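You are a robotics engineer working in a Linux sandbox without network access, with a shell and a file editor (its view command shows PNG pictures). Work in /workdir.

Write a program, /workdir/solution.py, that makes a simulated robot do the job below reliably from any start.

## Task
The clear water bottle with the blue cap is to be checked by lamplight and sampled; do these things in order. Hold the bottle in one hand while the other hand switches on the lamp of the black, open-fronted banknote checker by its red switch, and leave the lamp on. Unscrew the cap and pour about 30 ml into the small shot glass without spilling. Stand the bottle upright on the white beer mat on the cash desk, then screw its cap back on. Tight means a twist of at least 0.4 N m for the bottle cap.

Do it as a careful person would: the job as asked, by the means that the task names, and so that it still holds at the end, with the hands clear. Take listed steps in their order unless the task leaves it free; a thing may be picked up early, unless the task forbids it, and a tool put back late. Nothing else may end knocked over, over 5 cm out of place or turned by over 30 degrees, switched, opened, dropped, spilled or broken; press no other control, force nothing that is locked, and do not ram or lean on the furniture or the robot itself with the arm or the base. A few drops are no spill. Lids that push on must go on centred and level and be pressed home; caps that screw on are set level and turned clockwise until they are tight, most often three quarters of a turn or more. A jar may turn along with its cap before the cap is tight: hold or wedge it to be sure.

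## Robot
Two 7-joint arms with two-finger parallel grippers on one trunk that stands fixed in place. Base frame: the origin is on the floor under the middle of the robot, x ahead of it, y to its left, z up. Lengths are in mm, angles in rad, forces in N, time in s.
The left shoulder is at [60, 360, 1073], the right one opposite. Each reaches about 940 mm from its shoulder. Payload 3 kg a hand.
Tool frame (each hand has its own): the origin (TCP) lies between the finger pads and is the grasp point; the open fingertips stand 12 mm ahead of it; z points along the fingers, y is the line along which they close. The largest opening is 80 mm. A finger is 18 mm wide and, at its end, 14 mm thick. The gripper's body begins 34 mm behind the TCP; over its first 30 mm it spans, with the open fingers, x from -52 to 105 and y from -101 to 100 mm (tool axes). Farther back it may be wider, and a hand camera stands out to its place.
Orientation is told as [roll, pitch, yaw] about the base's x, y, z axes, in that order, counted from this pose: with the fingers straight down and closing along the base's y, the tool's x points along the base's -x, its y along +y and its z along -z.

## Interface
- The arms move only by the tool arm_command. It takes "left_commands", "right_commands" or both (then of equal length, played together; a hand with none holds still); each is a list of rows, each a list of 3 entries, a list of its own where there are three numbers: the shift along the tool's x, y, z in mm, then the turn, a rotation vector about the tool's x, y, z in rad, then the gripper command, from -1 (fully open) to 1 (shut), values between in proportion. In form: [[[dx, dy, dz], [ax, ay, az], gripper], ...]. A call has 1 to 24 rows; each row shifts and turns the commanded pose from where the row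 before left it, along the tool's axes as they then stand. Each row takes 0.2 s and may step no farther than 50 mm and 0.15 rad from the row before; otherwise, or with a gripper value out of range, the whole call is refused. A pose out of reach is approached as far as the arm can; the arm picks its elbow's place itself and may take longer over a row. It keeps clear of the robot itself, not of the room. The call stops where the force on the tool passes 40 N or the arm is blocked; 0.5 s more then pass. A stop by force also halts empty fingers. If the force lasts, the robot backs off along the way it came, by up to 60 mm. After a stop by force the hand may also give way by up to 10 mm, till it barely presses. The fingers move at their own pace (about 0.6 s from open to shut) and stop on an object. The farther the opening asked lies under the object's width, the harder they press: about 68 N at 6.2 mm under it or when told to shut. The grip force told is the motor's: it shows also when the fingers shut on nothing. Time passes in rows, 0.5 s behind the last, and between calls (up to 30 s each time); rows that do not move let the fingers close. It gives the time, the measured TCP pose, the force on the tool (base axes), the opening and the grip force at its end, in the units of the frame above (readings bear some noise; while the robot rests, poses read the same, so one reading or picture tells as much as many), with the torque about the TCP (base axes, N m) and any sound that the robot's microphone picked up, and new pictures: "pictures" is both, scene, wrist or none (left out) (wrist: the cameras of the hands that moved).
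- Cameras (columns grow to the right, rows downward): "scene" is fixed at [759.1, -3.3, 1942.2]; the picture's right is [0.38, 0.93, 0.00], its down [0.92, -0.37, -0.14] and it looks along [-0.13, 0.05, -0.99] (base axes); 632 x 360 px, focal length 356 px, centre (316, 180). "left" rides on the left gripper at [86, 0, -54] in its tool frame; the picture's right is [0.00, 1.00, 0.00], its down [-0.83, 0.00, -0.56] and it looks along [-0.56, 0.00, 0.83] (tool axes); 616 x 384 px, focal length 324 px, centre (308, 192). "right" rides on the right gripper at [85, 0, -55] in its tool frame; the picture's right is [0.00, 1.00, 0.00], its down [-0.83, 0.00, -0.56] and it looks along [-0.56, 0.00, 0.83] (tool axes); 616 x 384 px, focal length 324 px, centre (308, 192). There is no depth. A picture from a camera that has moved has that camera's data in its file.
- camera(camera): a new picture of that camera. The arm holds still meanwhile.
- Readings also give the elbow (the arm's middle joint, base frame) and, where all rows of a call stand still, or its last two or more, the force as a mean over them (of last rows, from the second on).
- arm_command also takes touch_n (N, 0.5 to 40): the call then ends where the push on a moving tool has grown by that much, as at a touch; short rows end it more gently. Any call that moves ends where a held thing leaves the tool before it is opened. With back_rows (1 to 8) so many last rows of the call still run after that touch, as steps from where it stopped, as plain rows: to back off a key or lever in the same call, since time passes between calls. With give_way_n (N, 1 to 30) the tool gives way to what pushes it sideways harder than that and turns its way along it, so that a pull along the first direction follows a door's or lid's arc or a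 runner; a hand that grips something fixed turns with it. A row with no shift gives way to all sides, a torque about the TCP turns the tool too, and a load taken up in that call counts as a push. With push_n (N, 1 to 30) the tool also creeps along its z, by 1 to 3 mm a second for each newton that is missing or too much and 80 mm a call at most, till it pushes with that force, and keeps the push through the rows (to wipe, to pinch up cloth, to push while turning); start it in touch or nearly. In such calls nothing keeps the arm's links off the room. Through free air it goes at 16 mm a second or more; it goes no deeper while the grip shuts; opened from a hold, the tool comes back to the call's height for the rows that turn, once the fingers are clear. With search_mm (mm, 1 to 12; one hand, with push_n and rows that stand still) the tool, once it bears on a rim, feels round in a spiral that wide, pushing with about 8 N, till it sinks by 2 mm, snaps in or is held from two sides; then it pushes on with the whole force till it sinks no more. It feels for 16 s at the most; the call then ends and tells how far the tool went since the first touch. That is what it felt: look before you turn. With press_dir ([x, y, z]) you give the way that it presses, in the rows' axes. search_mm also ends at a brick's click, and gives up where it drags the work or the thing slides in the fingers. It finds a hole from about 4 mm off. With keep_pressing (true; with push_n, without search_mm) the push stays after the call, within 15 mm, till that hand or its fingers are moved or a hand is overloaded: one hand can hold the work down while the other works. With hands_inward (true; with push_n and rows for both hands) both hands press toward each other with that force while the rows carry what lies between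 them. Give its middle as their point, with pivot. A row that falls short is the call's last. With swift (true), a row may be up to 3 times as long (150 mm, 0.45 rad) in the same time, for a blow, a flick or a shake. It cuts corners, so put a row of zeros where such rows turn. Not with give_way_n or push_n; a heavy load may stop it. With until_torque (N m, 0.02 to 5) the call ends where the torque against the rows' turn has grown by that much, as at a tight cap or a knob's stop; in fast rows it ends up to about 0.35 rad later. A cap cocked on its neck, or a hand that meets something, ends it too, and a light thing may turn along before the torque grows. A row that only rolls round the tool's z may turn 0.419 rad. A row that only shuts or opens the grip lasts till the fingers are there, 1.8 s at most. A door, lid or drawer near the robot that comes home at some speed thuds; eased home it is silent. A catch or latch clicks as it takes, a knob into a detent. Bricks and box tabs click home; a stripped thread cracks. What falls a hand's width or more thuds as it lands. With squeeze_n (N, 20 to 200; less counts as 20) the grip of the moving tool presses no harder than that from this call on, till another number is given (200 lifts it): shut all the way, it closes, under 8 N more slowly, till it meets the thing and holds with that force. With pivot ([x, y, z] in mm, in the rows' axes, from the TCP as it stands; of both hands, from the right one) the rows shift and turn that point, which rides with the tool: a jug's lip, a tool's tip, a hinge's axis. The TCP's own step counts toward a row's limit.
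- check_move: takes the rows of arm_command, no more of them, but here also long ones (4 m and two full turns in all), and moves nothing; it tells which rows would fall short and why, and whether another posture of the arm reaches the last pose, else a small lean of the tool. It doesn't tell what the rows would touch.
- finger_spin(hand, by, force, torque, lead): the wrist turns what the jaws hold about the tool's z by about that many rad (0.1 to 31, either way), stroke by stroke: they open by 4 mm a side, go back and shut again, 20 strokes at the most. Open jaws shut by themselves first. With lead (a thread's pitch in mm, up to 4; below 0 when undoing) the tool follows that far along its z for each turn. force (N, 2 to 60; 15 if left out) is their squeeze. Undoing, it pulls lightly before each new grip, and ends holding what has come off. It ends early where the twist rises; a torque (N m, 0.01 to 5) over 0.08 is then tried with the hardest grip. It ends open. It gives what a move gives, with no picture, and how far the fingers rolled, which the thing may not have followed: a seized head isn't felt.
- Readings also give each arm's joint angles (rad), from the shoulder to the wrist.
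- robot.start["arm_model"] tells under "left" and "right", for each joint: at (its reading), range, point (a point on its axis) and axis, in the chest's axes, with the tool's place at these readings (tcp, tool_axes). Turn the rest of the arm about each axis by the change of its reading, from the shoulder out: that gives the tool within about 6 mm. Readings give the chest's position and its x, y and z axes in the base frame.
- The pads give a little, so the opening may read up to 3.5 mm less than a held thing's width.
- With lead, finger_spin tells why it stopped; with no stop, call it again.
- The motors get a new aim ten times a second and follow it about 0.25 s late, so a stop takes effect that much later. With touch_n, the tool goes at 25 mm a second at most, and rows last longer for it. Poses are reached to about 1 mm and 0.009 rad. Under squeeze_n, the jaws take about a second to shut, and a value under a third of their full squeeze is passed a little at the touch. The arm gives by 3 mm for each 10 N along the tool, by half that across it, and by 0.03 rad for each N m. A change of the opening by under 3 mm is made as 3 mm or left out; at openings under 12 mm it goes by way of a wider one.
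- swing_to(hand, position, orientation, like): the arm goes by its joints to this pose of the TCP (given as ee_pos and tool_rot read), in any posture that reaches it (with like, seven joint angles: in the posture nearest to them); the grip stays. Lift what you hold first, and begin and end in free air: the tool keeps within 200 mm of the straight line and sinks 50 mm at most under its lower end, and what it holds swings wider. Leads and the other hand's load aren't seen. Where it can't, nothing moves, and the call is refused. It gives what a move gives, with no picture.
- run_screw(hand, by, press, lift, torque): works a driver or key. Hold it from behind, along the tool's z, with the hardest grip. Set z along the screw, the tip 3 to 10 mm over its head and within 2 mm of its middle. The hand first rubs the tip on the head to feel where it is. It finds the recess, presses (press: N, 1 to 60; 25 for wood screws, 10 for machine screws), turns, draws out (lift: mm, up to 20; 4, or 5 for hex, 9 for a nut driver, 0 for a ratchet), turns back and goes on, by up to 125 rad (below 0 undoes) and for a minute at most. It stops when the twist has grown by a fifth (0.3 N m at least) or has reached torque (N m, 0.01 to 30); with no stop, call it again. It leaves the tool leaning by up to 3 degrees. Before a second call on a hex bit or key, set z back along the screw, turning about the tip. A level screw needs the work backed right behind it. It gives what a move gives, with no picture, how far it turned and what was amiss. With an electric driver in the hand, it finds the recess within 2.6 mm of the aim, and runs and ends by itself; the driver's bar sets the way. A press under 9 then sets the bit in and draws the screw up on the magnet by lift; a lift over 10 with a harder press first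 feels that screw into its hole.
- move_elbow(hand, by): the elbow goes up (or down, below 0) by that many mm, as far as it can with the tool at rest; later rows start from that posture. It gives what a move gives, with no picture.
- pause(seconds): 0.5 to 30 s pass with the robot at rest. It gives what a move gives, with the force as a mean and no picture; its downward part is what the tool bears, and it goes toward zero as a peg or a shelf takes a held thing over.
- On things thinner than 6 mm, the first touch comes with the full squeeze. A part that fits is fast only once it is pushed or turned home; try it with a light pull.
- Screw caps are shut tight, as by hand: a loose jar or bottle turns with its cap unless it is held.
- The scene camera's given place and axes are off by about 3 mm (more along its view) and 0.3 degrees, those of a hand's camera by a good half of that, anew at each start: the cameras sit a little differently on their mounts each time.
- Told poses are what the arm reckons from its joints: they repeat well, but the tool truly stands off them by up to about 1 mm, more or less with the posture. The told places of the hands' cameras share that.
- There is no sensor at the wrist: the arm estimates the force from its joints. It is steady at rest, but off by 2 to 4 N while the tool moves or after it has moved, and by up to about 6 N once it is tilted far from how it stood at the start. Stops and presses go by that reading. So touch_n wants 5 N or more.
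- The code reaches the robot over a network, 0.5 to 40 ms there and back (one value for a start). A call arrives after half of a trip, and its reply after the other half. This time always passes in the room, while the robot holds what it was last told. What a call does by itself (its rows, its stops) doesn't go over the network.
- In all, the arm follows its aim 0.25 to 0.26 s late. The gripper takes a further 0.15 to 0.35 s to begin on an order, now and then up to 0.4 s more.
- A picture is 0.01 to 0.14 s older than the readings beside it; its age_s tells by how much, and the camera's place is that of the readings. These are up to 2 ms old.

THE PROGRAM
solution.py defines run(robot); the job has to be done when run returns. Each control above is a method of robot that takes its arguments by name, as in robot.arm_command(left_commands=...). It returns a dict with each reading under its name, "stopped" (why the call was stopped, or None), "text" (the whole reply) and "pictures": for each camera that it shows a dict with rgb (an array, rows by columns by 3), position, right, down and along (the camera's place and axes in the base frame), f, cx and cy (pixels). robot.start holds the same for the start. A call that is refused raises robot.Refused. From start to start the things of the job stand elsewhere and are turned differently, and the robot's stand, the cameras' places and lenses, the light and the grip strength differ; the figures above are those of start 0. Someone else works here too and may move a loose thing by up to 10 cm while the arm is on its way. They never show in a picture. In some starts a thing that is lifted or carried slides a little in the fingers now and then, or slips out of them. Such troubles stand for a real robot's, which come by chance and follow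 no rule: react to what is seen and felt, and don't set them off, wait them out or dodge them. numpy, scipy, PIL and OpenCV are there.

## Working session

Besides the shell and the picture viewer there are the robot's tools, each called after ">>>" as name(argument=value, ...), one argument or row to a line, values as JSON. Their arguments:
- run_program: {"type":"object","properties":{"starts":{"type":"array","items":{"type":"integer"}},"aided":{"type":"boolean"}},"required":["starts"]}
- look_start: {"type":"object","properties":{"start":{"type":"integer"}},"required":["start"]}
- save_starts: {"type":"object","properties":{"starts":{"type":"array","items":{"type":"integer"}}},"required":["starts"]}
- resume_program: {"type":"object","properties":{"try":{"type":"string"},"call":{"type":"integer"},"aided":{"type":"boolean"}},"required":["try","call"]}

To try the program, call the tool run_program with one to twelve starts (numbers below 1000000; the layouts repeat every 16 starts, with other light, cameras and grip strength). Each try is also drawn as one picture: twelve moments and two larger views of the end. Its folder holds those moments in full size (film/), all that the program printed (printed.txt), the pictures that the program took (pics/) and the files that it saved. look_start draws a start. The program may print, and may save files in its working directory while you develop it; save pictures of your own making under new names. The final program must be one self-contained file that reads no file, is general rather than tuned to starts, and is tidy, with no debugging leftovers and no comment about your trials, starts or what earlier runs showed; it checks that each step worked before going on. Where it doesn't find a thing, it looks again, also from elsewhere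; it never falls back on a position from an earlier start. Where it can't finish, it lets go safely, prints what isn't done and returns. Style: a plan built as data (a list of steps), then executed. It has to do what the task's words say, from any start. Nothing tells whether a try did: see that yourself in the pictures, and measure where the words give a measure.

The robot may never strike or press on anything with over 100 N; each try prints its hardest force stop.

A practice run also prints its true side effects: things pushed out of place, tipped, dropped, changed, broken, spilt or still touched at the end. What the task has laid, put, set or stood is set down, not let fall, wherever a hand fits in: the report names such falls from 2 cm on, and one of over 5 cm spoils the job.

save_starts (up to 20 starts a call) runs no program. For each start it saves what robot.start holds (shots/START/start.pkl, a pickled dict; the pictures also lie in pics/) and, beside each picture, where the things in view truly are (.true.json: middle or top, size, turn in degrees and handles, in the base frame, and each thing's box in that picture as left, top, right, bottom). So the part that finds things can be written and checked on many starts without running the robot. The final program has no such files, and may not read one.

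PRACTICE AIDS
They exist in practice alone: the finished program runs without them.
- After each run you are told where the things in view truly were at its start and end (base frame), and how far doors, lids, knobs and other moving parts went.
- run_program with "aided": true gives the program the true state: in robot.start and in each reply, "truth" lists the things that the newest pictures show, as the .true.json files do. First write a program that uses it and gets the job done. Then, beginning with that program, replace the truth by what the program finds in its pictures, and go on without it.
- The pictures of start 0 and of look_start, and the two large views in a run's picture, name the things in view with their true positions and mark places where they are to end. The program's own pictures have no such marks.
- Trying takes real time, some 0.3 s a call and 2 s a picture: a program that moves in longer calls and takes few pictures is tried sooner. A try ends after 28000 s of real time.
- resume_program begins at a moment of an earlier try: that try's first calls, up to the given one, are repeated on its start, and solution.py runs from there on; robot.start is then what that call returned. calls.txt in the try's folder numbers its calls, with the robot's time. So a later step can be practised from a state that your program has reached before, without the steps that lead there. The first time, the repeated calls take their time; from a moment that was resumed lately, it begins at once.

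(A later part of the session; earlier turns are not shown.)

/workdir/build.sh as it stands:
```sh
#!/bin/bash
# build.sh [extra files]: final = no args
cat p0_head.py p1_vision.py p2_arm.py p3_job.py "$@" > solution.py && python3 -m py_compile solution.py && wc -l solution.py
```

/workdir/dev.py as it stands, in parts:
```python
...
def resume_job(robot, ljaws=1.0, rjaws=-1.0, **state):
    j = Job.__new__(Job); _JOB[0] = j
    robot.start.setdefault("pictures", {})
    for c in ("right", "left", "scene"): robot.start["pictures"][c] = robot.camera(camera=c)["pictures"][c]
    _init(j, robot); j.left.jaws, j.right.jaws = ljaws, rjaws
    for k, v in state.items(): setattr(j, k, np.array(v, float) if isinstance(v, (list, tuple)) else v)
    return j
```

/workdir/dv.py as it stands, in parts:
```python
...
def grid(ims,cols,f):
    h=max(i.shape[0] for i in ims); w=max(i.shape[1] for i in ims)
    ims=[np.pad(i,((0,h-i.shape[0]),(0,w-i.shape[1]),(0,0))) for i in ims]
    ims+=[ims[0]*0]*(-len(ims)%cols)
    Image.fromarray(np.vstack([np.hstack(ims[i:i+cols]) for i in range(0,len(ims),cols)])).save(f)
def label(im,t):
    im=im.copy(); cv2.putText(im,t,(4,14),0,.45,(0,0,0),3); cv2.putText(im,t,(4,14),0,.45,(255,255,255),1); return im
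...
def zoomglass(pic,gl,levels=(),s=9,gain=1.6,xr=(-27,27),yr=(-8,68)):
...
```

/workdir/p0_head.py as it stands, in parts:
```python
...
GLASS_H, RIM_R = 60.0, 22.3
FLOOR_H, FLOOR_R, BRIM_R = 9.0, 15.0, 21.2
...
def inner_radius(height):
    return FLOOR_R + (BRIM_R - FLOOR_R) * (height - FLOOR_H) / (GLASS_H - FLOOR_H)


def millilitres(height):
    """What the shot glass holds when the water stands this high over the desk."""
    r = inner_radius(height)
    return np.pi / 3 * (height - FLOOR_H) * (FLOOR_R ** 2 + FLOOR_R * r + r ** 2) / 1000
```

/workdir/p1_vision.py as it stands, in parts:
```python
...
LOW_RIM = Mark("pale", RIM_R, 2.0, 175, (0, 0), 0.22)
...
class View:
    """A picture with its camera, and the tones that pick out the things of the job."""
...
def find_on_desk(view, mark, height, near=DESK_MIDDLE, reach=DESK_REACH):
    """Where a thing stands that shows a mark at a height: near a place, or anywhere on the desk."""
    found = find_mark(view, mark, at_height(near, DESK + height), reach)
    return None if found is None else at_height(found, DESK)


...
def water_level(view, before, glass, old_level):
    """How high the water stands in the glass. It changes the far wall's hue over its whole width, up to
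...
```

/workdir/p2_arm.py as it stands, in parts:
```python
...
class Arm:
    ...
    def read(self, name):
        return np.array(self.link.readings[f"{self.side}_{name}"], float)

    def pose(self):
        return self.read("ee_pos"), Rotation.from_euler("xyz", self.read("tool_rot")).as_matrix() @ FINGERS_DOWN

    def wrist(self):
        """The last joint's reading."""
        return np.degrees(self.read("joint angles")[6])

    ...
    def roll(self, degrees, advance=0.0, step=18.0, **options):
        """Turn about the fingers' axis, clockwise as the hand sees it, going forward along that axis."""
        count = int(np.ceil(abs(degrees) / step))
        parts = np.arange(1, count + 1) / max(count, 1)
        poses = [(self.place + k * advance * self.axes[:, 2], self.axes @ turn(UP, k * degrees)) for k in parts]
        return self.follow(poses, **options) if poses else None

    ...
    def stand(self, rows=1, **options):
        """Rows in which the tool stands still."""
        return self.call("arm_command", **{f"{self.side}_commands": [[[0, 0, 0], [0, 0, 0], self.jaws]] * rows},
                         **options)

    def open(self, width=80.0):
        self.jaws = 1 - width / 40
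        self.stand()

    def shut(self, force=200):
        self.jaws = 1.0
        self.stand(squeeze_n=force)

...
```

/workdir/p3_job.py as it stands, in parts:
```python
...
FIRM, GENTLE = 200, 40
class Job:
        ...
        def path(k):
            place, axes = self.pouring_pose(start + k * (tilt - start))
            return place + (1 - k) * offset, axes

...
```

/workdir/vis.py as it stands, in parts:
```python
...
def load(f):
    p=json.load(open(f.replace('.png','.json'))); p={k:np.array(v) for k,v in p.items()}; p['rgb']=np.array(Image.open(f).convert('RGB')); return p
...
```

>>> run_program(
  starts=[200,201,202,203,204,205],
  aided=false,
)

```text
start 200: the program ran to its end; ended at 260 s after 202 calls; force stops 0; side effects: none; picture: runs/035_start200/film.png
truly, at the start (base frame, mm): water bottle middle [641.0, 209.0, 1019.0], turned -76.0 degrees; note checker power switch middle [959.0, -50.0, 1021.0], turned to -25.0 degrees (shut -25.0, open 25.0); shot glass middle [655.0, -118.0, 930.0], turned 93.0 degrees; beer mat middle [625.0, 68.0, 901.0], turned 24.0 degrees; bottle cap middle [641.0, 209.0, 1132.0], turned -76.0 degrees; till coffee key middle [800.0, -370.0, 1085.0], slid to -0.0 (shut 0.0, open 3.0); till soda key middle [800.0, -425.0, 1085.0], slid to -0.0 (shut 0.0, open 3.0); ink pad middle [620.0, 330.0, 906.0], turned -90.0 degrees; card terminal OK key middle [717.0, -209.0, 939.0], slid to -0.0 (shut 0.0, open 3.0); card terminal 0 key middle [717.0, -180.0, 939.0], slid to -0.0 (shut 0.0, open 3.0); till half key middle [860.0, -370.0, 1085.0], slid to -0.0 (shut 0.0, open 3.0); card terminal clear key middle [717.0, -151.0, 939.0], slid to -0.0 (shut 0.0, open 3.0); card terminal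 9 key middle [744.0, -209.0, 939.0], slid to -0.0 (shut 0.0, open 3.0); card terminal 8 key middle [744.0, -180.0, 939.0], slid to -0.0 (shut 0.0, open 3.0); card terminal 7 key middle [744.0, -151.0, 939.0], slid to -0.0 (shut 0.0, open 3.0); payment card middle [610.0, -220.0, 900.0], turned -90.0 degrees
truly, at the end (base frame, mm): water bottle middle [624.0, 70.0, 1021.0], turned -106.0 degrees; note checker power switch middle [959.0, -49.0, 1033.0], turned to 24.9 degrees (shut -25.0, open 25.0); shot glass middle [655.0, -118.0, 930.0], turned 93.0 degrees; beer mat middle [625.0, 68.0, 901.0], turned 24.0 degrees; bottle cap middle [624.0, 70.0, 1134.0], turned -78.0 degrees; card terminal clear key middle [717.0, -151.0, 939.0], slid to -0.0 (shut 0.0, open 3.0); card terminal 0 key middle [717.0, -180.0, 939.0], slid to -0.0 (shut 0.0, open 3.0); banknote without a foil stripe middle [750.0, 200.0, 900.0], its own corners [[709.0, 261.0, 900.0], [723.0, 132.0, 900.0], [791.0, 139.0, 900.0], [777.0, 268.0, 900.0]], 100% lying open; card terminal 7 key middle [744.0, -151.0, 939.0], slid to -0.0 (shut 0.0, open 3.0); coin counter crank middle [847.0, 225.0, 945.0], turned to -0.0 degrees (shut 0.0, open 360.0); ink pad middle [620.0, 330.0, 906.0], turned -90.0 degrees; card terminal OK key middle [717.0, -209.0, 939.0], slid to -0.0 (shut 0.0, open 3.0); card terminal 8 key middle [744.0, -180.0, 939.0], slid to -0.0 (shut 0.0, open 3.0)
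truly, parts that move: note checker power switch turns from -25 (shut) to 25 (open) degrees: -25 at the start, -25 to 24.9 on the way, 24.9 at the end; till coffee key slides from 0 (shut) to 3 (open) mm: -0 at the start, -0 to -0 on the way, -0 at the end; till soda key slides from 0 (shut) to 3 (open) mm: -0 at the start, -0 to -0 on the way, -0 at the end; card terminal OK key slides from 0 (shut) to 3 (open) mm: -0 at the start, -0 to -0 on the way, -0 at the end; card terminal 0 key slides from 0 (shut) to 3 (open) mm: -0 at the start, -0 to -0 on the way, -0 at the end; till half key slides from 0 (shut) to 3 (open) mm: -0 at the start, -0 to -0 on the way, -0 at the end; card terminal clear key slides from 0 (shut) to 3 (open) mm: -0 at the start, -0 to -0 on the way, -0 at the end; card terminal 9 key slides from 0 (shut) to 3 (open) mm: -0 at the start, -0 to -0 on the way, -0 at the end
The glass holds about 32 ml.
Done.

start 201: the program ran to its end; ended at 274 s after 217 calls; force stops 0; side effects: none; picture: runs/035_start201/film.png
truly, at the start (base frame, mm): water bottle middle [754.0, 323.0, 1019.0], turned 172.0 degrees; note checker power switch middle [959.0, -100.0, 1021.0], turned to -25.0 degrees (shut -25.0, open 25.0); shot glass middle [584.0, -138.0, 930.0], turned -60.0 degrees; beer mat middle [611.0, 12.0, 901.0], turned -94.0 degrees; bottle cap middle [754.0, 323.0, 1132.0], turned 172.0 degrees; card terminal clear key middle [717.0, -201.0, 939.0], slid to -0.0 (shut 0.0, open 3.0); card terminal 0 key middle [717.0, -230.0, 939.0], slid to -0.0 (shut 0.0, open 3.0); till coffee key middle [800.0, -420.0, 1085.0], slid to -0.0 (shut 0.0, open 3.0); card terminal OK key middle [717.0, -259.0, 939.0], slid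 to -0.0 (shut 0.0, open 3.0); ink pad middle [620.0, 280.0, 906.0], turned -90.0 degrees; card terminal 7 key middle [744.0, -201.0, 939.0], slid to -0.0 (shut 0.0, open 3.0); card terminal 8 key middle [744.0, -230.0, 939.0], slid to -0.0 (shut 0.0, open 3.0); payment card middle [610.0, -270.0, 900.0], turned -90.0 degrees; card terminal 9 key middle [744.0, -259.0, 939.0], slid to -0.0 (shut 0.0, open 3.0); one-unit coin middle [600.0, 365.0, 901.0], turned -107.0 degrees; card terminal 4 key middle [771.0, -201.0, 939.0], slid to -0.0 (shut 0.0, open 3.0)
truly, at the end (base frame, mm): water bottle middle [610.0, 6.0, 1021.0], turned 108.0 degrees; note checker power switch middle [959.0, -100.0, 1033.0], turned to 24.9 degrees (shut -25.0, open 25.0); shot glass middle [584.0, -138.0, 930.0], turned -60.0 degrees; beer mat middle [611.0, 12.0, 901.0], turned -94.0 degrees; bottle cap middle [610.0, 6.0, 1134.0], turned 126.0 degrees; card terminal clear key middle [717.0, -201.0, 939.0], slid to -0.0 (shut 0.0, open 3.0); banknote without a foil stripe middle [750.0, 150.0, 900.0], its own corners [[709.0, 211.0, 900.0], [723.0, 82.0, 900.0], [791.0, 89.0, 900.0], [777.0, 218.0, 900.0]], 100% lying open; ink pad middle [620.0, 280.0, 906.0], turned -90.0 degrees; card terminal 0 key middle [717.0, -230.0, 939.0], slid to -0.0 (shut 0.0, open 3.0)
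truly, parts that move: note checker power switch turns from -25 (shut) to 25 (open) degrees: -25 at the start, -25 to 24.9 on the way, 24.9 at the end; card terminal clear key slides from 0 (shut) to 3 (open) mm: -0 at the start, -0 to -0 on the way, -0 at the end; card terminal 0 key slides from 0 (shut) to 3 (open) mm: -0 at the start, -0 to -0 on the way, -0 at the end; till coffee key slides from 0 (shut) to 3 (open) mm: -0 at the start, -0 to -0 on the way, -0 at the end; card terminal OK key slides from 0 (shut) to 3 (open) mm: -0 at the start, -0 to -0 on the way, -0 at the end; card terminal 7 key slides from 0 (shut) to 3 (open) mm: -0 at the start, -0 to -0 on the way, -0 at the end; card terminal 8 key slides from 0 (shut) to 3 (open) mm: -0 at the start, -0 to -0 on the way, -0 at the end; card terminal 9 key slides from 0 (shut) to 3 (open) mm: -0 at the start, -0 to -0 on the way, -0 at the end
The glass holds about 32 ml.
Done.

start 202: the program ran to its end; ended at 281 s after 221 calls; force stops 0; side effects: none; picture: runs/035_start202/film.png
truly, at the start (base frame, mm): water bottle middle [801.0, 337.0, 1019.0], turned 63.0 degrees; note checker power switch middle [959.0, -50.0, 1021.0], turned to -25.0 degrees (shut -25.0, open 25.0); shot glass middle [630.0, -105.0, 930.0], turned -80.0 degrees; beer mat middle [649.0, 29.0, 901.0], turned -148.0 degrees; bottle cap middle [801.0, 337.0, 1132.0], turned 63.0 degrees; payment card middle [610.0, -220.0, 900.0], turned -90.0 degrees; card terminal clear key middle [717.0, -151.0, 939.0], slid to -0.0 (shut 0.0, open 3.0); card terminal 0 key middle [717.0, -180.0, 939.0], slid to -0.0 (shut 0.0, open 3.0); card terminal OK key middle [717.0, -209.0, 939.0], slid to -0.0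 (shut 0.0, open 3.0)
truly, at the end (base frame, mm): water bottle middle [651.0, 31.0, 1021.0], turned 8.0 degrees; note checker power switch middle [960.0, -50.0, 1033.0], turned to 24.9 degrees (shut -25.0, open 25.0); shot glass middle [630.0, -105.0, 930.0], turned -80.0 degrees; beer mat middle [649.0, 29.0, 901.0], turned -148.0 degrees; bottle cap middle [651.0, 31.0, 1134.0], turned 27.0 degrees; card terminal clear key middle [717.0, -151.0, 939.0], slid to -0.0 (shut 0.0, open 3.0); card terminal 0 key middle [717.0, -180.0, 939.0], slid to -0.0 (shut 0.0, open 3.0); card terminal 7 key middle [744.0, -151.0, 939.0], slid to -0.0 (shut 0.0, open 3.0); card terminal OK key middle [717.0, -209.0, 939.0], slid to -0.0 (shut 0.0, open 3.0); card terminal 8 key middle [744.0, -180.0, 939.0], slid to -0.0 (shut 0.0, open 3.0); coin counter crank middle [847.0, 225.0, 945.0], turned to -0.0 degrees (shut 0.0, open 360.0); banknote without a foil stripe middle [750.0, 200.0, 900.0], its own corners [[709.0, 261.0, 900.0], [723.0, 132.0, 900.0], [791.0, 139.0, 900.0], [777.0, 268.0, 900.0]], 100% lying open; card terminal 4 key middle [771.0, -151.0, 939.0], slid to -0.0 (shut 0.0, open 3.0); payment card middle [610.0, -220.0, 900.0], turned -90.0 degrees; card terminal 9 key middle [744.0, -209.0, 939.0], slid to -0.0 (shut 0.0, open 3.0); card terminal 5 key middle [771.0, -180.0, 939.0], slid to -0.0 (shut 0.0, open 3.0)
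truly, parts that move: note checker power switch turns from -25 (shut) to 25 (open) degrees: -25 at the start, -25 to 24.9 on the way, 24.9 at the end; card terminal clear key slides from 0 (shut) to 3 (open) mm: -0 at the start, -0 to -0 on the way, -0 at the end; card terminal 0 key slides from 0 (shut) to 3 (open) mm: -0 at the start, -0 to -0 on the way, -0 at the end; card terminal OK key slides from 0 (shut) to 3 (open) mm: -0 at the start, -0 to -0 on the way, -0 at the end; label printer print key slides from 0 (shut) to 3 (open) mm: -0 at the start, -0 to -0 on the way, -0 at the end; coin counter crank turns from 0 (shut) to 360 (open) degrees: -0 at the start, -0 to -0 on the way, -0 at the end; card terminal 1 key slides from 0 (shut) to 3 (open) mm: -0 at the start, -0 to -0 on the way, -0 at the end; card terminal 4 key slides from 0 (shut) to 3 (open) mm: -0 at the start, -0 to -0 on the way, -0 at the end
The glass holds about 33 ml.
Done.

start 203: the program ran to its end; ended at 291 s after 212 calls; force stops 0; side effects: none; picture: runs/035_start203/film.png
truly, at the start (base frame, mm): water bottle middle [804.0, 274.0, 1019.0], turned -179.0 degrees; note checker power switch middle [959.0, -100.0, 1021.0], turned to -25.0 degrees (shut -25.0, open 25.0); shot glass middle [622.0, -56.0, 930.0], turned 142.0 degrees; beer mat middle [569.0, 162.0, 901.0], turned -97.0 degrees; bottle cap middle [804.0, 274.0, 1132.0], turned -179.0 degrees; one-unit coin middle [600.0, 365.0, 901.0], turned -107.0 degrees; one-unit coin middle [600.0, 400.0, 901.0], turned -60.0 degrees; ink pad middle [620.0, 280.0, 906.0], turned -90.0 degrees; two-unit coin middle [600.0, 435.0, 901.0], turned 15.0 degrees; brass token middle [640.0, 400.0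, 901.0], turned -88.0 degrees; brass token middle [640.0, 435.0, 901.0], turned 59.0 degrees; two-unit coin middle [600.0, 470.0, 901.0], turned 170.0 degrees
truly, at the end (base frame, mm): water bottle middle [569.0, 163.0, 1021.0], turned 130.0 degrees; note checker power switch middle [959.0, -100.0, 1033.0], turned to 24.9 degrees (shut -25.0, open 25.0); shot glass middle [622.0, -56.0, 930.0], turned 142.0 degrees; beer mat middle [569.0, 162.0, 901.0], turned -97.0 degrees; bottle cap middle [569.0, 163.0, 1134.0], turned 155.0 degrees; ink pad middle [620.0, 280.0, 906.0], turned -90.0 degrees; one-unit coin middle [600.0, 365.0, 901.0], turned -107.0 degrees; one-unit coin middle [600.0, 400.0, 901.0], turned -60.0 degrees; brass token middle [640.0, 400.0, 901.0], turned -88.0 degrees
truly, parts that move: note checker power switch turns from -25 (shut) to 25 (open) degrees: -25 at the start, -25 to 24.9 on the way, 24.9 at the end; label printer print key slides from 0 (shut) to 3 (open) mm: -0 at the start, -0 to -0 on the way, -0 at the end; coin counter crank turns from 0 (shut) to 360 (open) degrees: -0 at the start, -0 to -0 on the way, -0 at the end; card terminal 1 key slides from 0 (shut) to 3 (open) mm: -0 at the start, -0 to -0 on the way, -0 at the end; card terminal 4 key slides from 0 (shut) to 3 (open) mm: -0 at the start, -0 to -0 on the way, -0 at the end; card terminal 2 key slides from 0 (shut) to 3 (open) mm: -0 at the start, -0 to -0 on the way, -0 at the end; card terminal 7 key slides from 0 (shut) to 3 (open) mm: -0 at the start, -0 to -0 on the way, -0 at the end; card terminal 5 key slides from 0 (shut) to 3 (open) mm: -0 at the start, -0 to -0 on the way, -0 at the end
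The glass holds about 32 ml.
Done.

start 204: the program ran to its end; ended at 265 s after 203 calls; force stops 0; side effects: none; picture: runs/035_start204/film.png
truly, at the start (base frame, mm): water bottle middle [782.0, 216.0, 1019.0], turned 158.0 degrees; note checker power switch middle [959.0, -150.0, 1021.0], turned to -25.0 degrees (shut -25.0, open 25.0); shot glass middle [618.0, -153.0, 930.0], turned 82.0 degrees; beer mat middle [599.0, 30.0, 901.0], turned 159.0 degrees; bottle cap middle [782.0, 216.0, 1132.0], turned 158.0 degrees; one-unit coin middle [600.0, 315.0, 901.0], turned -107.0 degrees; ink pad middle [620.0, 230.0, 906.0], turned -90.0 degrees; one-unit coin middle [600.0, 350.0, 901.0], turned -60.0 degrees; two-unit coin middle [600.0, 385.0, 901.0], turned 15.0 degrees; brass token middle [640.0, 350.0, 901.0], turned -88.0 degrees
truly, at the end (base frame, mm): water bottle middle [597.0, 30.0, 1021.0], turned 107.0 degrees; note checker power switch middle [959.0, -150.0, 1033.0], turned to 24.9 degrees (shut -25.0, open 25.0); shot glass middle [618.0, -153.0, 930.0], turned 82.0 degrees; beer mat middle [599.0, 30.0, 901.0], turned 159.0 degrees; bottle cap middle [597.0, 30.0, 1134.0], turned 131.0 degrees; ink pad middle [620.0, 230.0, 906.0], turned -90.0 degrees; banknote without a foil stripe middle [750.0, 100.0, 900.0], its own corners [[709.0, 161.0, 900.0], [723.0, 32.0, 900.0], [791.0, 39.0, 900.0], [777.0, 168.0, 900.0]], 100% lying open
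truly, parts that move: note checker power switch turns from -25 (shut) to 25 (open) degrees: -25 at the start, -25 to 24.9 on the way, 24.9 at the end; label printer print key slides from 0 (shut) to 3 (open) mm: -0 at the start, -0 to -0 on the way, -0 at the end; coin counter crank turns from 0 (shut) to 360 (open) degrees: -0 at the start, -0 to -0 on the way, -0 at the end; card terminal 1 key slides from 0 (shut) to 3 (open) mm: -0 at the start, -0 to -0 on the way, -0 at the end; card terminal 4 key slides from 0 (shut) to 3 (open) mm: -0 at the start, -0 to -0 on the way, -0 at the end; card terminal 2 key slides from 0 (shut) to 3 (open) mm: -0 at the start, -0 to -0 on the way, -0 at the end; card terminal 7 key slides from 0 (shut) to 3 (open) mm: -0 at the start, -0 to -0 on the way, -0 at the end; card terminal 5 key slides from 0 (shut) to 3 (open) mm: -0 at the start, -0 to -0 on the way, -0 at the end
The glass holds about 30 ml.
Done.

start 205: the program ran to its end; ended at 274 s after 208 calls; force stops 0; side effects: none; picture: runs/035_start205/film.png
truly, at the start (base frame, mm): water bottle middle [730.0, 203.0, 1019.0], turned 32.0 degrees; note checker power switch middle [959.0, -200.0, 1021.0], turned to -25.0 degrees (shut -25.0, open 25.0); shot glass middle [564.0, -216.0, 930.0], turned 127.0 degrees; beer mat middle [670.0, -204.0, 901.0], turned 95.0 degrees; bottle cap middle [730.0, 203.0, 1132.0], turned 32.0 degrees; card terminal clear key middle [717.0, -301.0, 939.0], slid to -0.0 (shut 0.0, open 3.0); card terminal 0 key middle [717.0, -330.0, 939.0], slid to -0.0 (shut 0.0, open 3.0); payment card middle [610.0, -370.0, 900.0], turned -90.0 degrees; card terminal OK key middle [717.0, -359.0, 939.0],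 slid to -0.0 (shut 0.0, open 3.0); card terminal 7 key middle [744.0, -301.0, 939.0], slid to -0.0 (shut 0.0, open 3.0); card terminal 8 key middle [744.0, -330.0, 939.0], slid to -0.0 (shut 0.0, open 3.0); card terminal 9 key middle [744.0, -359.0, 939.0], slid to -0.0 (shut 0.0, open 3.0); card terminal 4 key middle [771.0, -301.0, 939.0], slid to -0.0 (shut 0.0, open 3.0); card terminal 5 key middle [771.0, -330.0, 939.0], slid to -0.0 (shut 0.0, open 3.0); card terminal 6 key middle [771.0, -359.0, 939.0], slid to -0.0 (shut 0.0, open 3.0); till coffee key middle [800.0, -520.0, 1085.0], slid to -0.0 (shut 0.0, open 3.0)
truly, at the end (base frame, mm): water bottle middle [669.0, -205.0, 1021.0], turned -13.0 degrees; note checker power switch middle [960.0, -200.0, 1033.0], turned to 24.9 degrees (shut -25.0, open 25.0); shot glass middle [564.0, -216.0, 930.0], turned 127.0 degrees; beer mat middle [670.0, -204.0, 901.0], turned 95.0 degrees; bottle cap middle [669.0, -205.0, 1134.0], turned -15.0 degrees; card terminal clear key middle [717.0, -301.0, 939.0], slid to -0.0 (shut 0.0, open 3.0); card terminal 0 key middle [717.0, -330.0, 939.0], slid to -0.0 (shut 0.0, open 3.0); card terminal 7 key middle [744.0, -301.0, 939.0], slid to -0.0 (shut 0.0, open 3.0); banknote middle [770.0, -110.0, 900.0], its own corners [[742.0, -42.0, 900.0], [731.0, -172.0, 900.0], [798.0, -177.0, 901.0], [810.0, -48.0, 900.0]], 100% lying open; card terminal OK key middle [717.0, -359.0, 939.0], slid to -0.0 (shut 0.0, open 3.0); card terminal 8 key middle [744.0, -330.0, 939.0], slid to -0.0 (shut 0.0, open 3.0); card terminal 4 key middle [771.0, -301.0, 939.0], slid to -0.0 (shut 0.0, open 3.0); payment card middle [610.0, -370.0, 900.0], turned -90.0 degrees; card terminal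 9 key middle [744.0, -359.0, 939.0], slid to -0.0 (shut 0.0, open 3.0); card terminal 1 key middle [798.0, -301.0, 939.0], slid to -0.0 (shut 0.0, open 3.0)
truly, parts that move: note checker power switch turns from -25 (shut) to 25 (open) degrees: -25 at the start, -25 to 24.9 on the way, 24.9 at the end; card terminal clear key slides from 0 (shut) to 3 (open) mm: -0 at the start, -0 to -0 on the way, -0 at the end; card terminal 0 key slides from 0 (shut) to 3 (open) mm: -0 at the start, -0 to -0 on the way, -0 at the end; card terminal OK key slides from 0 (shut) to 3 (open) mm: -0 at the start, -0 to -0 on the way, -0 at the end; card terminal 7 key slides from 0 (shut) to 3 (open) mm: -0 at the start, -0 to -0 on the way, -0 at the end; card terminal 8 key slides from 0 (shut) to 3 (open) mm: -0 at the start, -0 to -0 on the way, -0 at the end; card terminal 9 key slides from 0 (shut) to 3 (open) mm: -0 at the start, -0 to -0 on the way, -0 at the end; card terminal 4 key slides from 0 (shut) to 3 (open) mm: -0 at the start, -0 to -0 on the way, -0 at the end
The glass holds about 29 ml.
Done.
```

```bash
cd /workdir && cp solution.py final_v1.py; head -30 dv.py; cat runs/035_start200/pics/$(ls runs/035_start200/pics | grep json | tail -1) | head -30; ls runs/035_start200/pics | grep png | tr '\n' ' ' | head -c 1500; ls runs/035_start200/film | head -20
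```

```text
import pickle,json,time,sys,glob
from vis import load,upright,save
from PIL import Image
exec(open('p0_head.py').read()+open('p1_vision.py').read()+open('p2_arm.py').read())
np.set_printoptions(precision=1,suppress=True,linewidth=180)
def overlay(pic,centre,half,pts=(),mask='blue',size=460):
    v=View(pic); c=v.project(centre); h=half/v.pixel_size(centre); s=size/(2*h)
    M=np.array([[s,0,-s*(c[0]-h)],[0,s,-s*(c[1]-h)]])
    im=cv2.warpAffine(np.asarray(pic['rgb']),M,(size,size),flags=cv2.INTER_CUBIC)
    if mask:
        m=cv2.warpAffine(getattr(v,mask).astype(np.uint8),M,(size,size),flags=cv2.INTER_NEAREST)
        cs,_=cv2.findContours(m,cv2.RETR_LIST,cv2.CHAIN_APPROX_NONE); cv2.drawContours(im,cs,-1,(0,255,0),1)
    if len(pts):
        for u in v.project(pts): cv2.circle(im,tuple(np.round(M@[u[0],u[1],1]).astype(int).tolist()),1,(255,0,255),-1)
    return im
def grid(ims,cols,f):
    h=max(i.shape[0] for i in ims); w=max(i.shape[1] for i in ims)
    ims=[np.pad(i,((0,h-i.shape[0]),(0,w-i.shape[1]),(0,0))) for i in ims]
    ims+=[ims[0]*0]*(-len(ims)%cols)
    Image.fromarray(np.vstack([np.hstack(ims[i:i+cols]) for i in range(0,len(ims),cols)])).save(f)
def label(im,t):
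    im=im.copy(); cv2.putText(im,t,(4,14),0,.45,(0,0,0),3); cv2.putText(im,t,(4,14),0,.45,(255,255,255),1); return im
def K(run,n):
    f=glob.glob(f'runs/{run:03d}_*/{n:03d}_*.pkl')[0]; d=pickle.load(open(f,'rb')); d['T']={k:np.array(v['centre']) for k,v in d['truth'].items()}; return d
def toolR(r,h): return Rotation.from_euler('xyz',r[h+'_tool_rot']).as_matrix()@FINGERS_DOWN
def ringpts(c,r,n=60):
    a=np.arange(n)[:,None]*2*np.pi/n; return np.asarray(c,float)+r*np.c_[np.cos(a),np.sin(a),0*a]
def zoomglass(pic,gl,levels=(),s=9,gain=1.6,xr=(-27,27),yr=(-8,68)):
    v=View(pic); im=np.clip(upright(pic,gl,xr,yr,s)*gain,0,255).astype(np.uint8)
    d=unit(at_height(gl-v.position,0)); e=np.array([d[1],-d[0],0])
{"position": [451.9, -79.2, 1326.5], "right": [-0.6459, 0.7634, 0.0055], "down": [0.4931, 0.4117, 0.7664], "along": [0.5828, 0.4978, -0.6423], "f": 323.7, "cx": 308.0, "cy": 192.0, "age_s": 0.039}000_left.png 000_right.png 000_scene.png 004_left.png 006_left.png 008_left.png 015_right.png 017_right.png 025_right.png 034_right.png 041_right.png 044_right.png 051_right.png 055_right.png 058_right.png 074_right.png 077_right.png 081_right.png 083_right.png 088_right.png 092_right.png 093_right.png 095_right.png 097_right.png 099_right.png 101_right.png 103_right.png 106_right.png 108_right.png 110_right.png 112_right.png 114_right.png 116_right.png 119_right.png 121_right.png 123_right.png 125_right.png 127_right.png 129_right.png 132_right.png 134_right.png 136_right.png 138_right.png 140_right.png 142_right.png 144_right.png 147_right.png 149_right.png 150_right.png 151_right.png 152_right.png 153_right.png 154_right.png 155_right.png 156_right.png 157_right.png 158_right.png 159_right.png 160_right.png 161_right.png 162_right.png 163_right.png 164_right.png 168_right.png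 178_right.png 180_right.png 183_right.png 186_right.png 192_right.png 197_right.png 201_right.png 203_right.png 234_right.png 00_0s.png
01_18s.png
02_38s.png
03_58s.png
04_78s.png
05_100s.png
06_120s.png
07_142s.png
08_167s.png
09_196s.png
10_233s.png
11_260s.png
```

```bash
cd /workdir && cat > fin.py <<'E'
# fin.py RUN : filled glass of each start, with the true glass place from shots, lines at 25/30/35 ml
from dv import *
import os
def pic(f):
    d=json.load(open(f[:-4]+'.json')); d['rgb']=np.array(Image.open(f).convert('RGB')); return d
H={ml:np.interp(ml,[millilitres(h) for h in np.arange(9,60,.1)],np.arange(9,60,.1)) for ml in (25,30,35)}
ims=[];ends=[]
for d in sorted(glob.glob(f'runs/{sys.argv[1]}_start*')):
    fs=[f for f in sorted(glob.glob(d+'/pics/*_right.png')) if os.path.exists(f[:-4]+'.json')]
    P=[json.load(open(f[:-4]+'.json')) for f in fs]
    low=[f for f,p in zip(fs,P) if abs(p['along'][2]+np.sin(np.radians(19)))<.03 and p['position'][2]<1010]
    a,b=pic(low[0]),pic(low[-1]); v=View(a)
    guess=v.position+178*v.axes[2]; gl=find_on_desk(v,LOW_RIM,GLASS_H,guess,10)
    l=water_level(View(b),v,gl,FLOOR_H)
    im=zoomglass(b,gl,[(H[30],inner_radius(H[30]),(0,255,0))],s=4.2,gain=1.4,xr=(-52,52),yr=(-14,72))
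    ims.append(label(im,'    %s: %.0f ml (green = 30)'%(d[9:],millilitres(l))))
    ends.append(label(np.array(Image.open(sorted(glob.glob(d+'/film/*'))[-1]).convert('RGB')),d[9:]))
grid(ims,3,'v/levels.png'); grid(ends,2,'v/ends.png'); print(H, ends[0].shape)
E
python3 fin.py 035
```

```text
{25: np.float64(37.35332475867201), 30: np.float64(41.893230436708315), 35: np.float64(46.18364937194836)} (400, 640, 3)
```

View /workdir/v/levels.png

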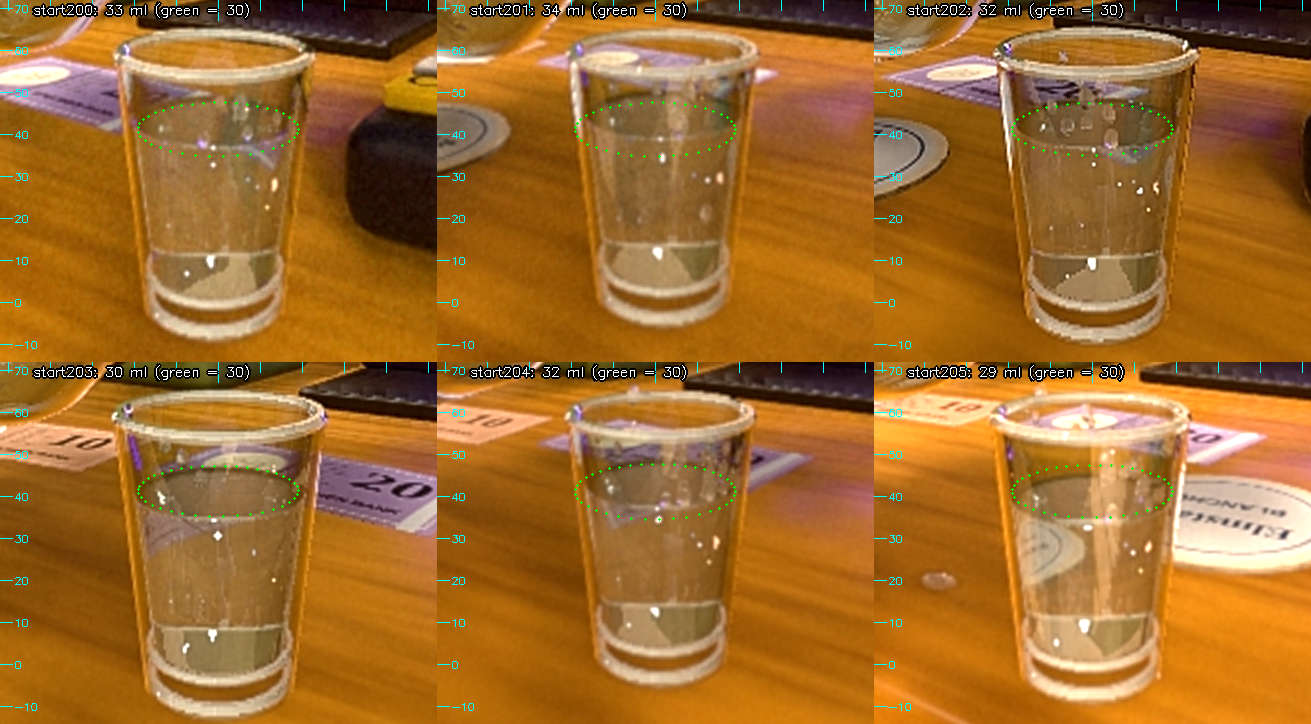

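View /workdir/runs/035_start202/film.png

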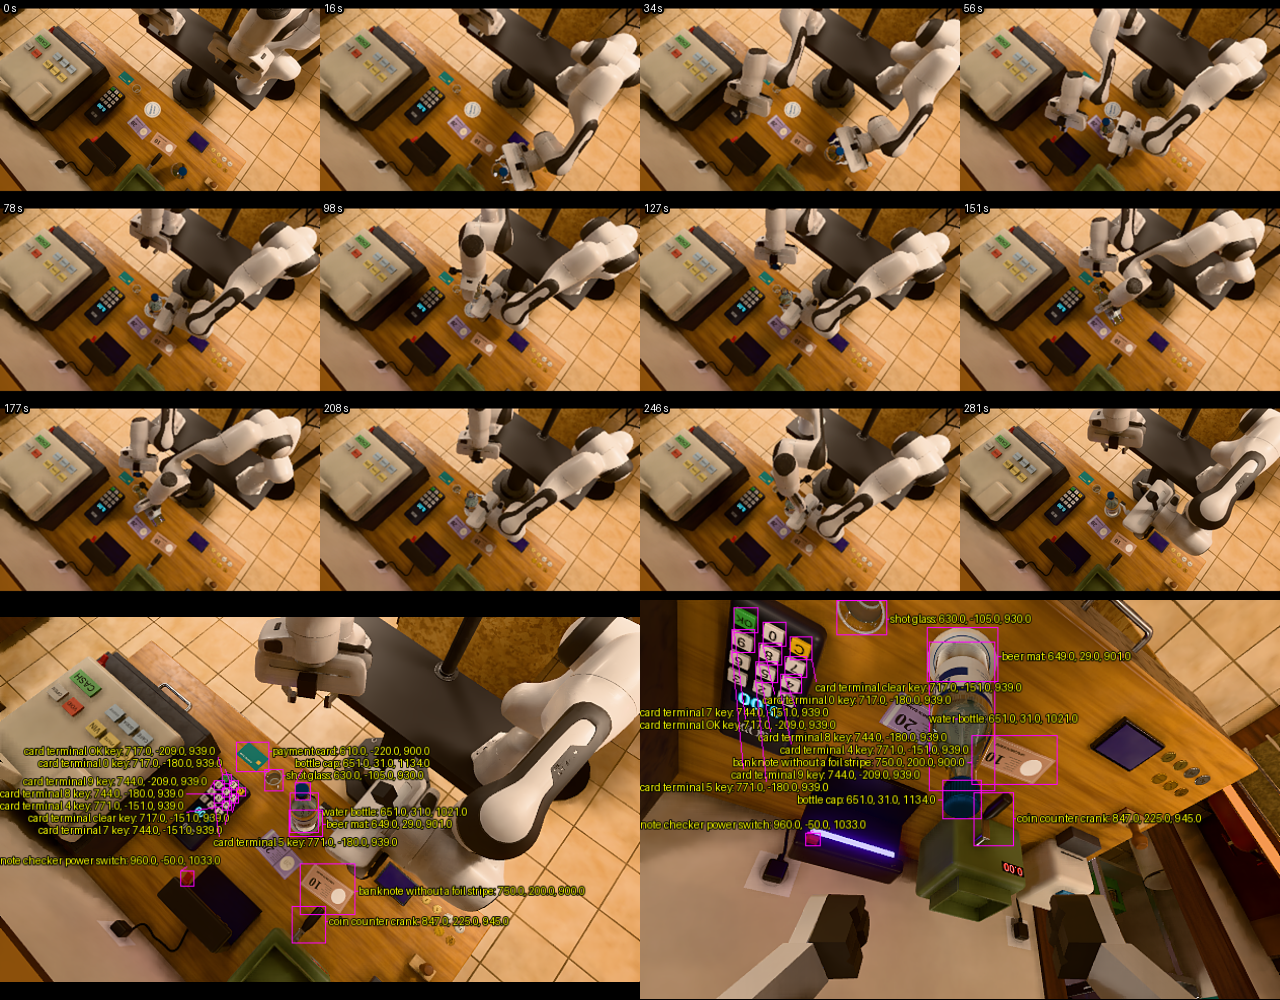

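```bash
cd /workdir && tail -24 runs/035_start205/calls.txt | tr '\n' ';'; cat > x9.py <<'E'
def run(robot):
    j = resume_job(robot, 1.0, 1.0)
    r = j.right
    def rel():
        T = {t["name"]: t for t in robot.camera(camera="scene")["truth"]}
        return "cap %.1f bottle %.1f" % (T["bottle cap"]["yaw"], T["water bottle"]["yaw"])
    print("start", r.read("width"), j.left.read("width"), r.read("ft_torque")[2], rel())
    r.open(44); r.stand(3); print("open", r.read("ft_torque")[2], rel())
    for k in range(3):
        r.roll(-2); r.stand(3); print("  free", round(r.wrist(), 1), r.read("ft_torque")[2])
    r.shut(FIRM); r.stand(3); print("shut", r.read("ft_torque")[2], rel())
    for k in range(22):
        r.place, r.axes = r.pose()
        r.roll(-1.0, roughly=True); r.stand(3); print("  held", round(r.wrist(), 1), r.read("ft_torque")[2], j.left.read("ft_torque")[2], rel())
E
./build.sh dev.py x9.py
```

```text
185 237.8 s arm_command;186 239.4 s arm_command;187 244.0 s arm_command;188 245.8 s arm_command;189 246.9 s arm_command;190 248.1 s arm_command;191 249.0 s arm_command;192 250.6 s arm_command;193 253.1 s arm_command;194 254.0 s arm_command;195 254.9 s arm_command;196 255.8 s arm_command;197 257.4 s arm_command;198 258.5 s arm_command;199 259.8 s arm_command;200 261.5 s arm_command;201 262.2 s arm_command;202 264.1 s arm_command;203 265.2 s swing_to;204 267.0 s arm_command;205 269.0 s arm_command;206 271.7 s arm_command;207 274.1 s arm_command;208 274.1 s camera;1031 solution.py
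```

>>> resume_program(
  try="035_start205",
  call=198,
  aided=true,
)

```text
start 205: the program ran to its end; ended at 310 s after 82 calls; force stops 0; side effects: water bottle is still touched; water bottle/cap is still touched; picture: runs/036_start205/film.png
truly, at the start (base frame, mm): water bottle middle [730.0, 203.0, 1019.0], turned 32.0 degrees; note checker power switch middle [959.0, -200.0, 1021.0], turned to -25.0 degrees (shut -25.0, open 25.0); shot glass middle [564.0, -216.0, 930.0], turned 127.0 degrees; beer mat middle [670.0, -204.0, 901.0], turned 95.0 degrees; bottle cap middle [730.0, 203.0, 1132.0], turned 32.0 degrees; card terminal clear key middle [717.0, -301.0, 939.0], slid to -0.0 (shut 0.0, open 3.0); card terminal 0 key middle [717.0, -330.0, 939.0], slid to -0.0 (shut 0.0, open 3.0); payment card middle [610.0, -370.0, 900.0], turned -90.0 degrees; card terminal OK key middle [717.0, -359.0, 939.0], slid to -0.0 (shut 0.0, open 3.0); card terminal 7 key middle [744.0, -301.0, 939.0], slid to -0.0 (shut 0.0, open 3.0); card terminal 8 key middle [744.0, -330.0, 939.0], slid to -0.0 (shut 0.0, open 3.0); card terminal 9 key middle [744.0, -359.0, 939.0], slid to -0.0 (shut 0.0, open 3.0); card terminal 4 key middle [771.0, -301.0, 939.0], slid to -0.0 (shut 0.0, open 3.0); card terminal 5 key middle [771.0, -330.0, 939.0], slid to -0.0 (shut 0.0, open 3.0); card terminal 6 key middle [771.0, -359.0, 939.0], slid to -0.0 (shut 0.0, open 3.0); till coffee key middle [800.0, -520.0, 1085.0], slid to -0.0 (shut 0.0, open 3.0)
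truly, at the end (base frame, mm): water bottle middle [669.0, -206.0, 1021.0], turned -12.0 degrees; note checker power switch middle [960.0, -200.0, 1033.0], turned to 24.9 degrees (shut -25.0, open 25.0); shot glass middle [564.0, -216.0, 930.0], turned 127.0 degrees; beer mat middle [670.0, -204.0, 901.0], turned 95.0 degrees; bottle cap middle [668.0, -206.0, 1135.0], turned 2.0 degrees; card terminal clear key middle [717.0, -301.0, 939.0], slid to -0.0 (shut 0.0, open 3.0); card terminal 7 key middle [744.0, -301.0, 939.0], slid to -0.0 (shut 0.0, open 3.0); card terminal 0 key middle [717.0, -330.0, 939.0], slid to -0.0 (shut 0.0, open 3.0); card terminal 4 key middle [771.0, -301.0, 939.0], slid to -0.0 (shut 0.0, open 3.0); card terminal 8 key middle [744.0, -330.0, 939.0], slid to -0.0 (shut 0.0, open 3.0); card terminal 1 key middle [798.0, -301.0, 939.0], slid to -0.0 (shut 0.0, open 3.0); card terminal OK key middle [717.0, -359.0, 939.0], slid to -0.0 (shut 0.0, open 3.0); card terminal 5 key middle [771.0, -330.0, 939.0], slid to -0.0 (shut 0.0, open 3.0); banknote middle [770.0, -110.0, 900.0], its own corners [[742.0, -42.0, 900.0], [731.0, -172.0, 900.0], [798.0, -177.0, 901.0], [810.0, -48.0, 900.0]], 100% lying open; card terminal 9 key middle [744.0, -359.0, 939.0], slid to -0.0 (shut 0.0, open 3.0); card terminal 2 key middle [798.0, -330.0, 939.0], slid to -0.0 (shut 0.0, open 3.0)
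truly, parts that move: note checker power switch turns from -25 (shut) to 25 (open) degrees: -25 at the start, -25 to 24.9 on the way, 24.9 at the end; card terminal clear key slides from 0 (shut) to 3 (open) mm: -0 at the start, -0 to -0 on the way, -0 at the end; card terminal 0 key slides from 0 (shut) to 3 (open) mm: -0 at the start, -0 to -0 on the way, -0 at the end; card terminal OK key slides from 0 (shut) to 3 (open) mm: -0 at the start, -0 to -0 on the way, -0 at the end; card terminal 7 key slides from 0 (shut) to 3 (open) mm: -0 at the start, -0 to -0 on the way, -0 at the end; card terminal 8 key slides from 0 (shut) to 3 (open) mm: -0 at the start, -0 to -0 on the way, -0 at the end; card terminal 9 key slides from 0 (shut) to 3 (open) mm: -0 at the start, -0 to -0 on the way, -0 at the end; card terminal 4 key slides from 0 (shut) to 3 (open) mm: -0 at the start, -0 to -0 on the way, -0 at the end
start 31.4 67.2 -0.34 cap -15.0 bottle -12.0
open -0.21 cap -15.0 bottle -13.0
  free 3.5 -0.22
  free 1.6 -0.22
  free -0.3 -0.27
shut -0.28 cap -15.0 bottle -13.0
  held -0.9 -0.49 -0.08 cap -15.0 bottle -12.0
  held -1.5 -0.73 0.16 cap -14.0 bottle -12.0
  held -2.2 -1.0 0.42 cap -13.0 bottle -11.0
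  held -3.1 -0.92 0.41 cap -12.0 bottle -11.0
  held -4.4 -0.9 0.45 cap -11.0 bottle -11.0
  held -5.2 -0.82 0.35 cap -10.0 bottle -11.0
  held -6.3 -0.8 0.27 cap -9.0 bottle -11.0
  held -7.1 -0.84 0.3 cap -9.0 bottle -11.0
  held -8.4 -0.88 0.23 cap -7.0 bottle -11.0
  held -9.3 -0.8 0.24 cap -7.0 bottle -11.0
  held -10.4 -0.83 0.26 cap -6.0 bottle -11.0
  held -11.9 -0.53 0.15 cap -6.0 bottle -12.0
  held -12.3 -0.67 0.31 cap -5.0 bottle -11.0
  held -13.1 -0.68 0.35 cap -5.0 bottle -11.0
  held -14.5 -0.71 0.17 cap -4.0 bottle -11.0
  held -15.2 -0.75 0.07 cap -3.0 bottle -11.0
  held -16.6 -0.78 0.2 cap -2.0 bottle -11.0
  held -17.6 -0.77 0.05 cap -1.0 bottle -12.0
  held -18.3 -0.81 0.05 cap -1.0 bottle -12.0
  held -19.5 -0.72 -0.01 cap 0.0 bottle -12.0
  held -20.2 -0.69 -0.02 cap 1.0 bottle -12.0
  held -21.6 -0.68 -0.11 cap 2.0 bottle -12.0
```

```bash
cd /workdir && ./build.sh && cmp solution.py final_v1.py && echo same
```

```text
940 solution.py
same
```

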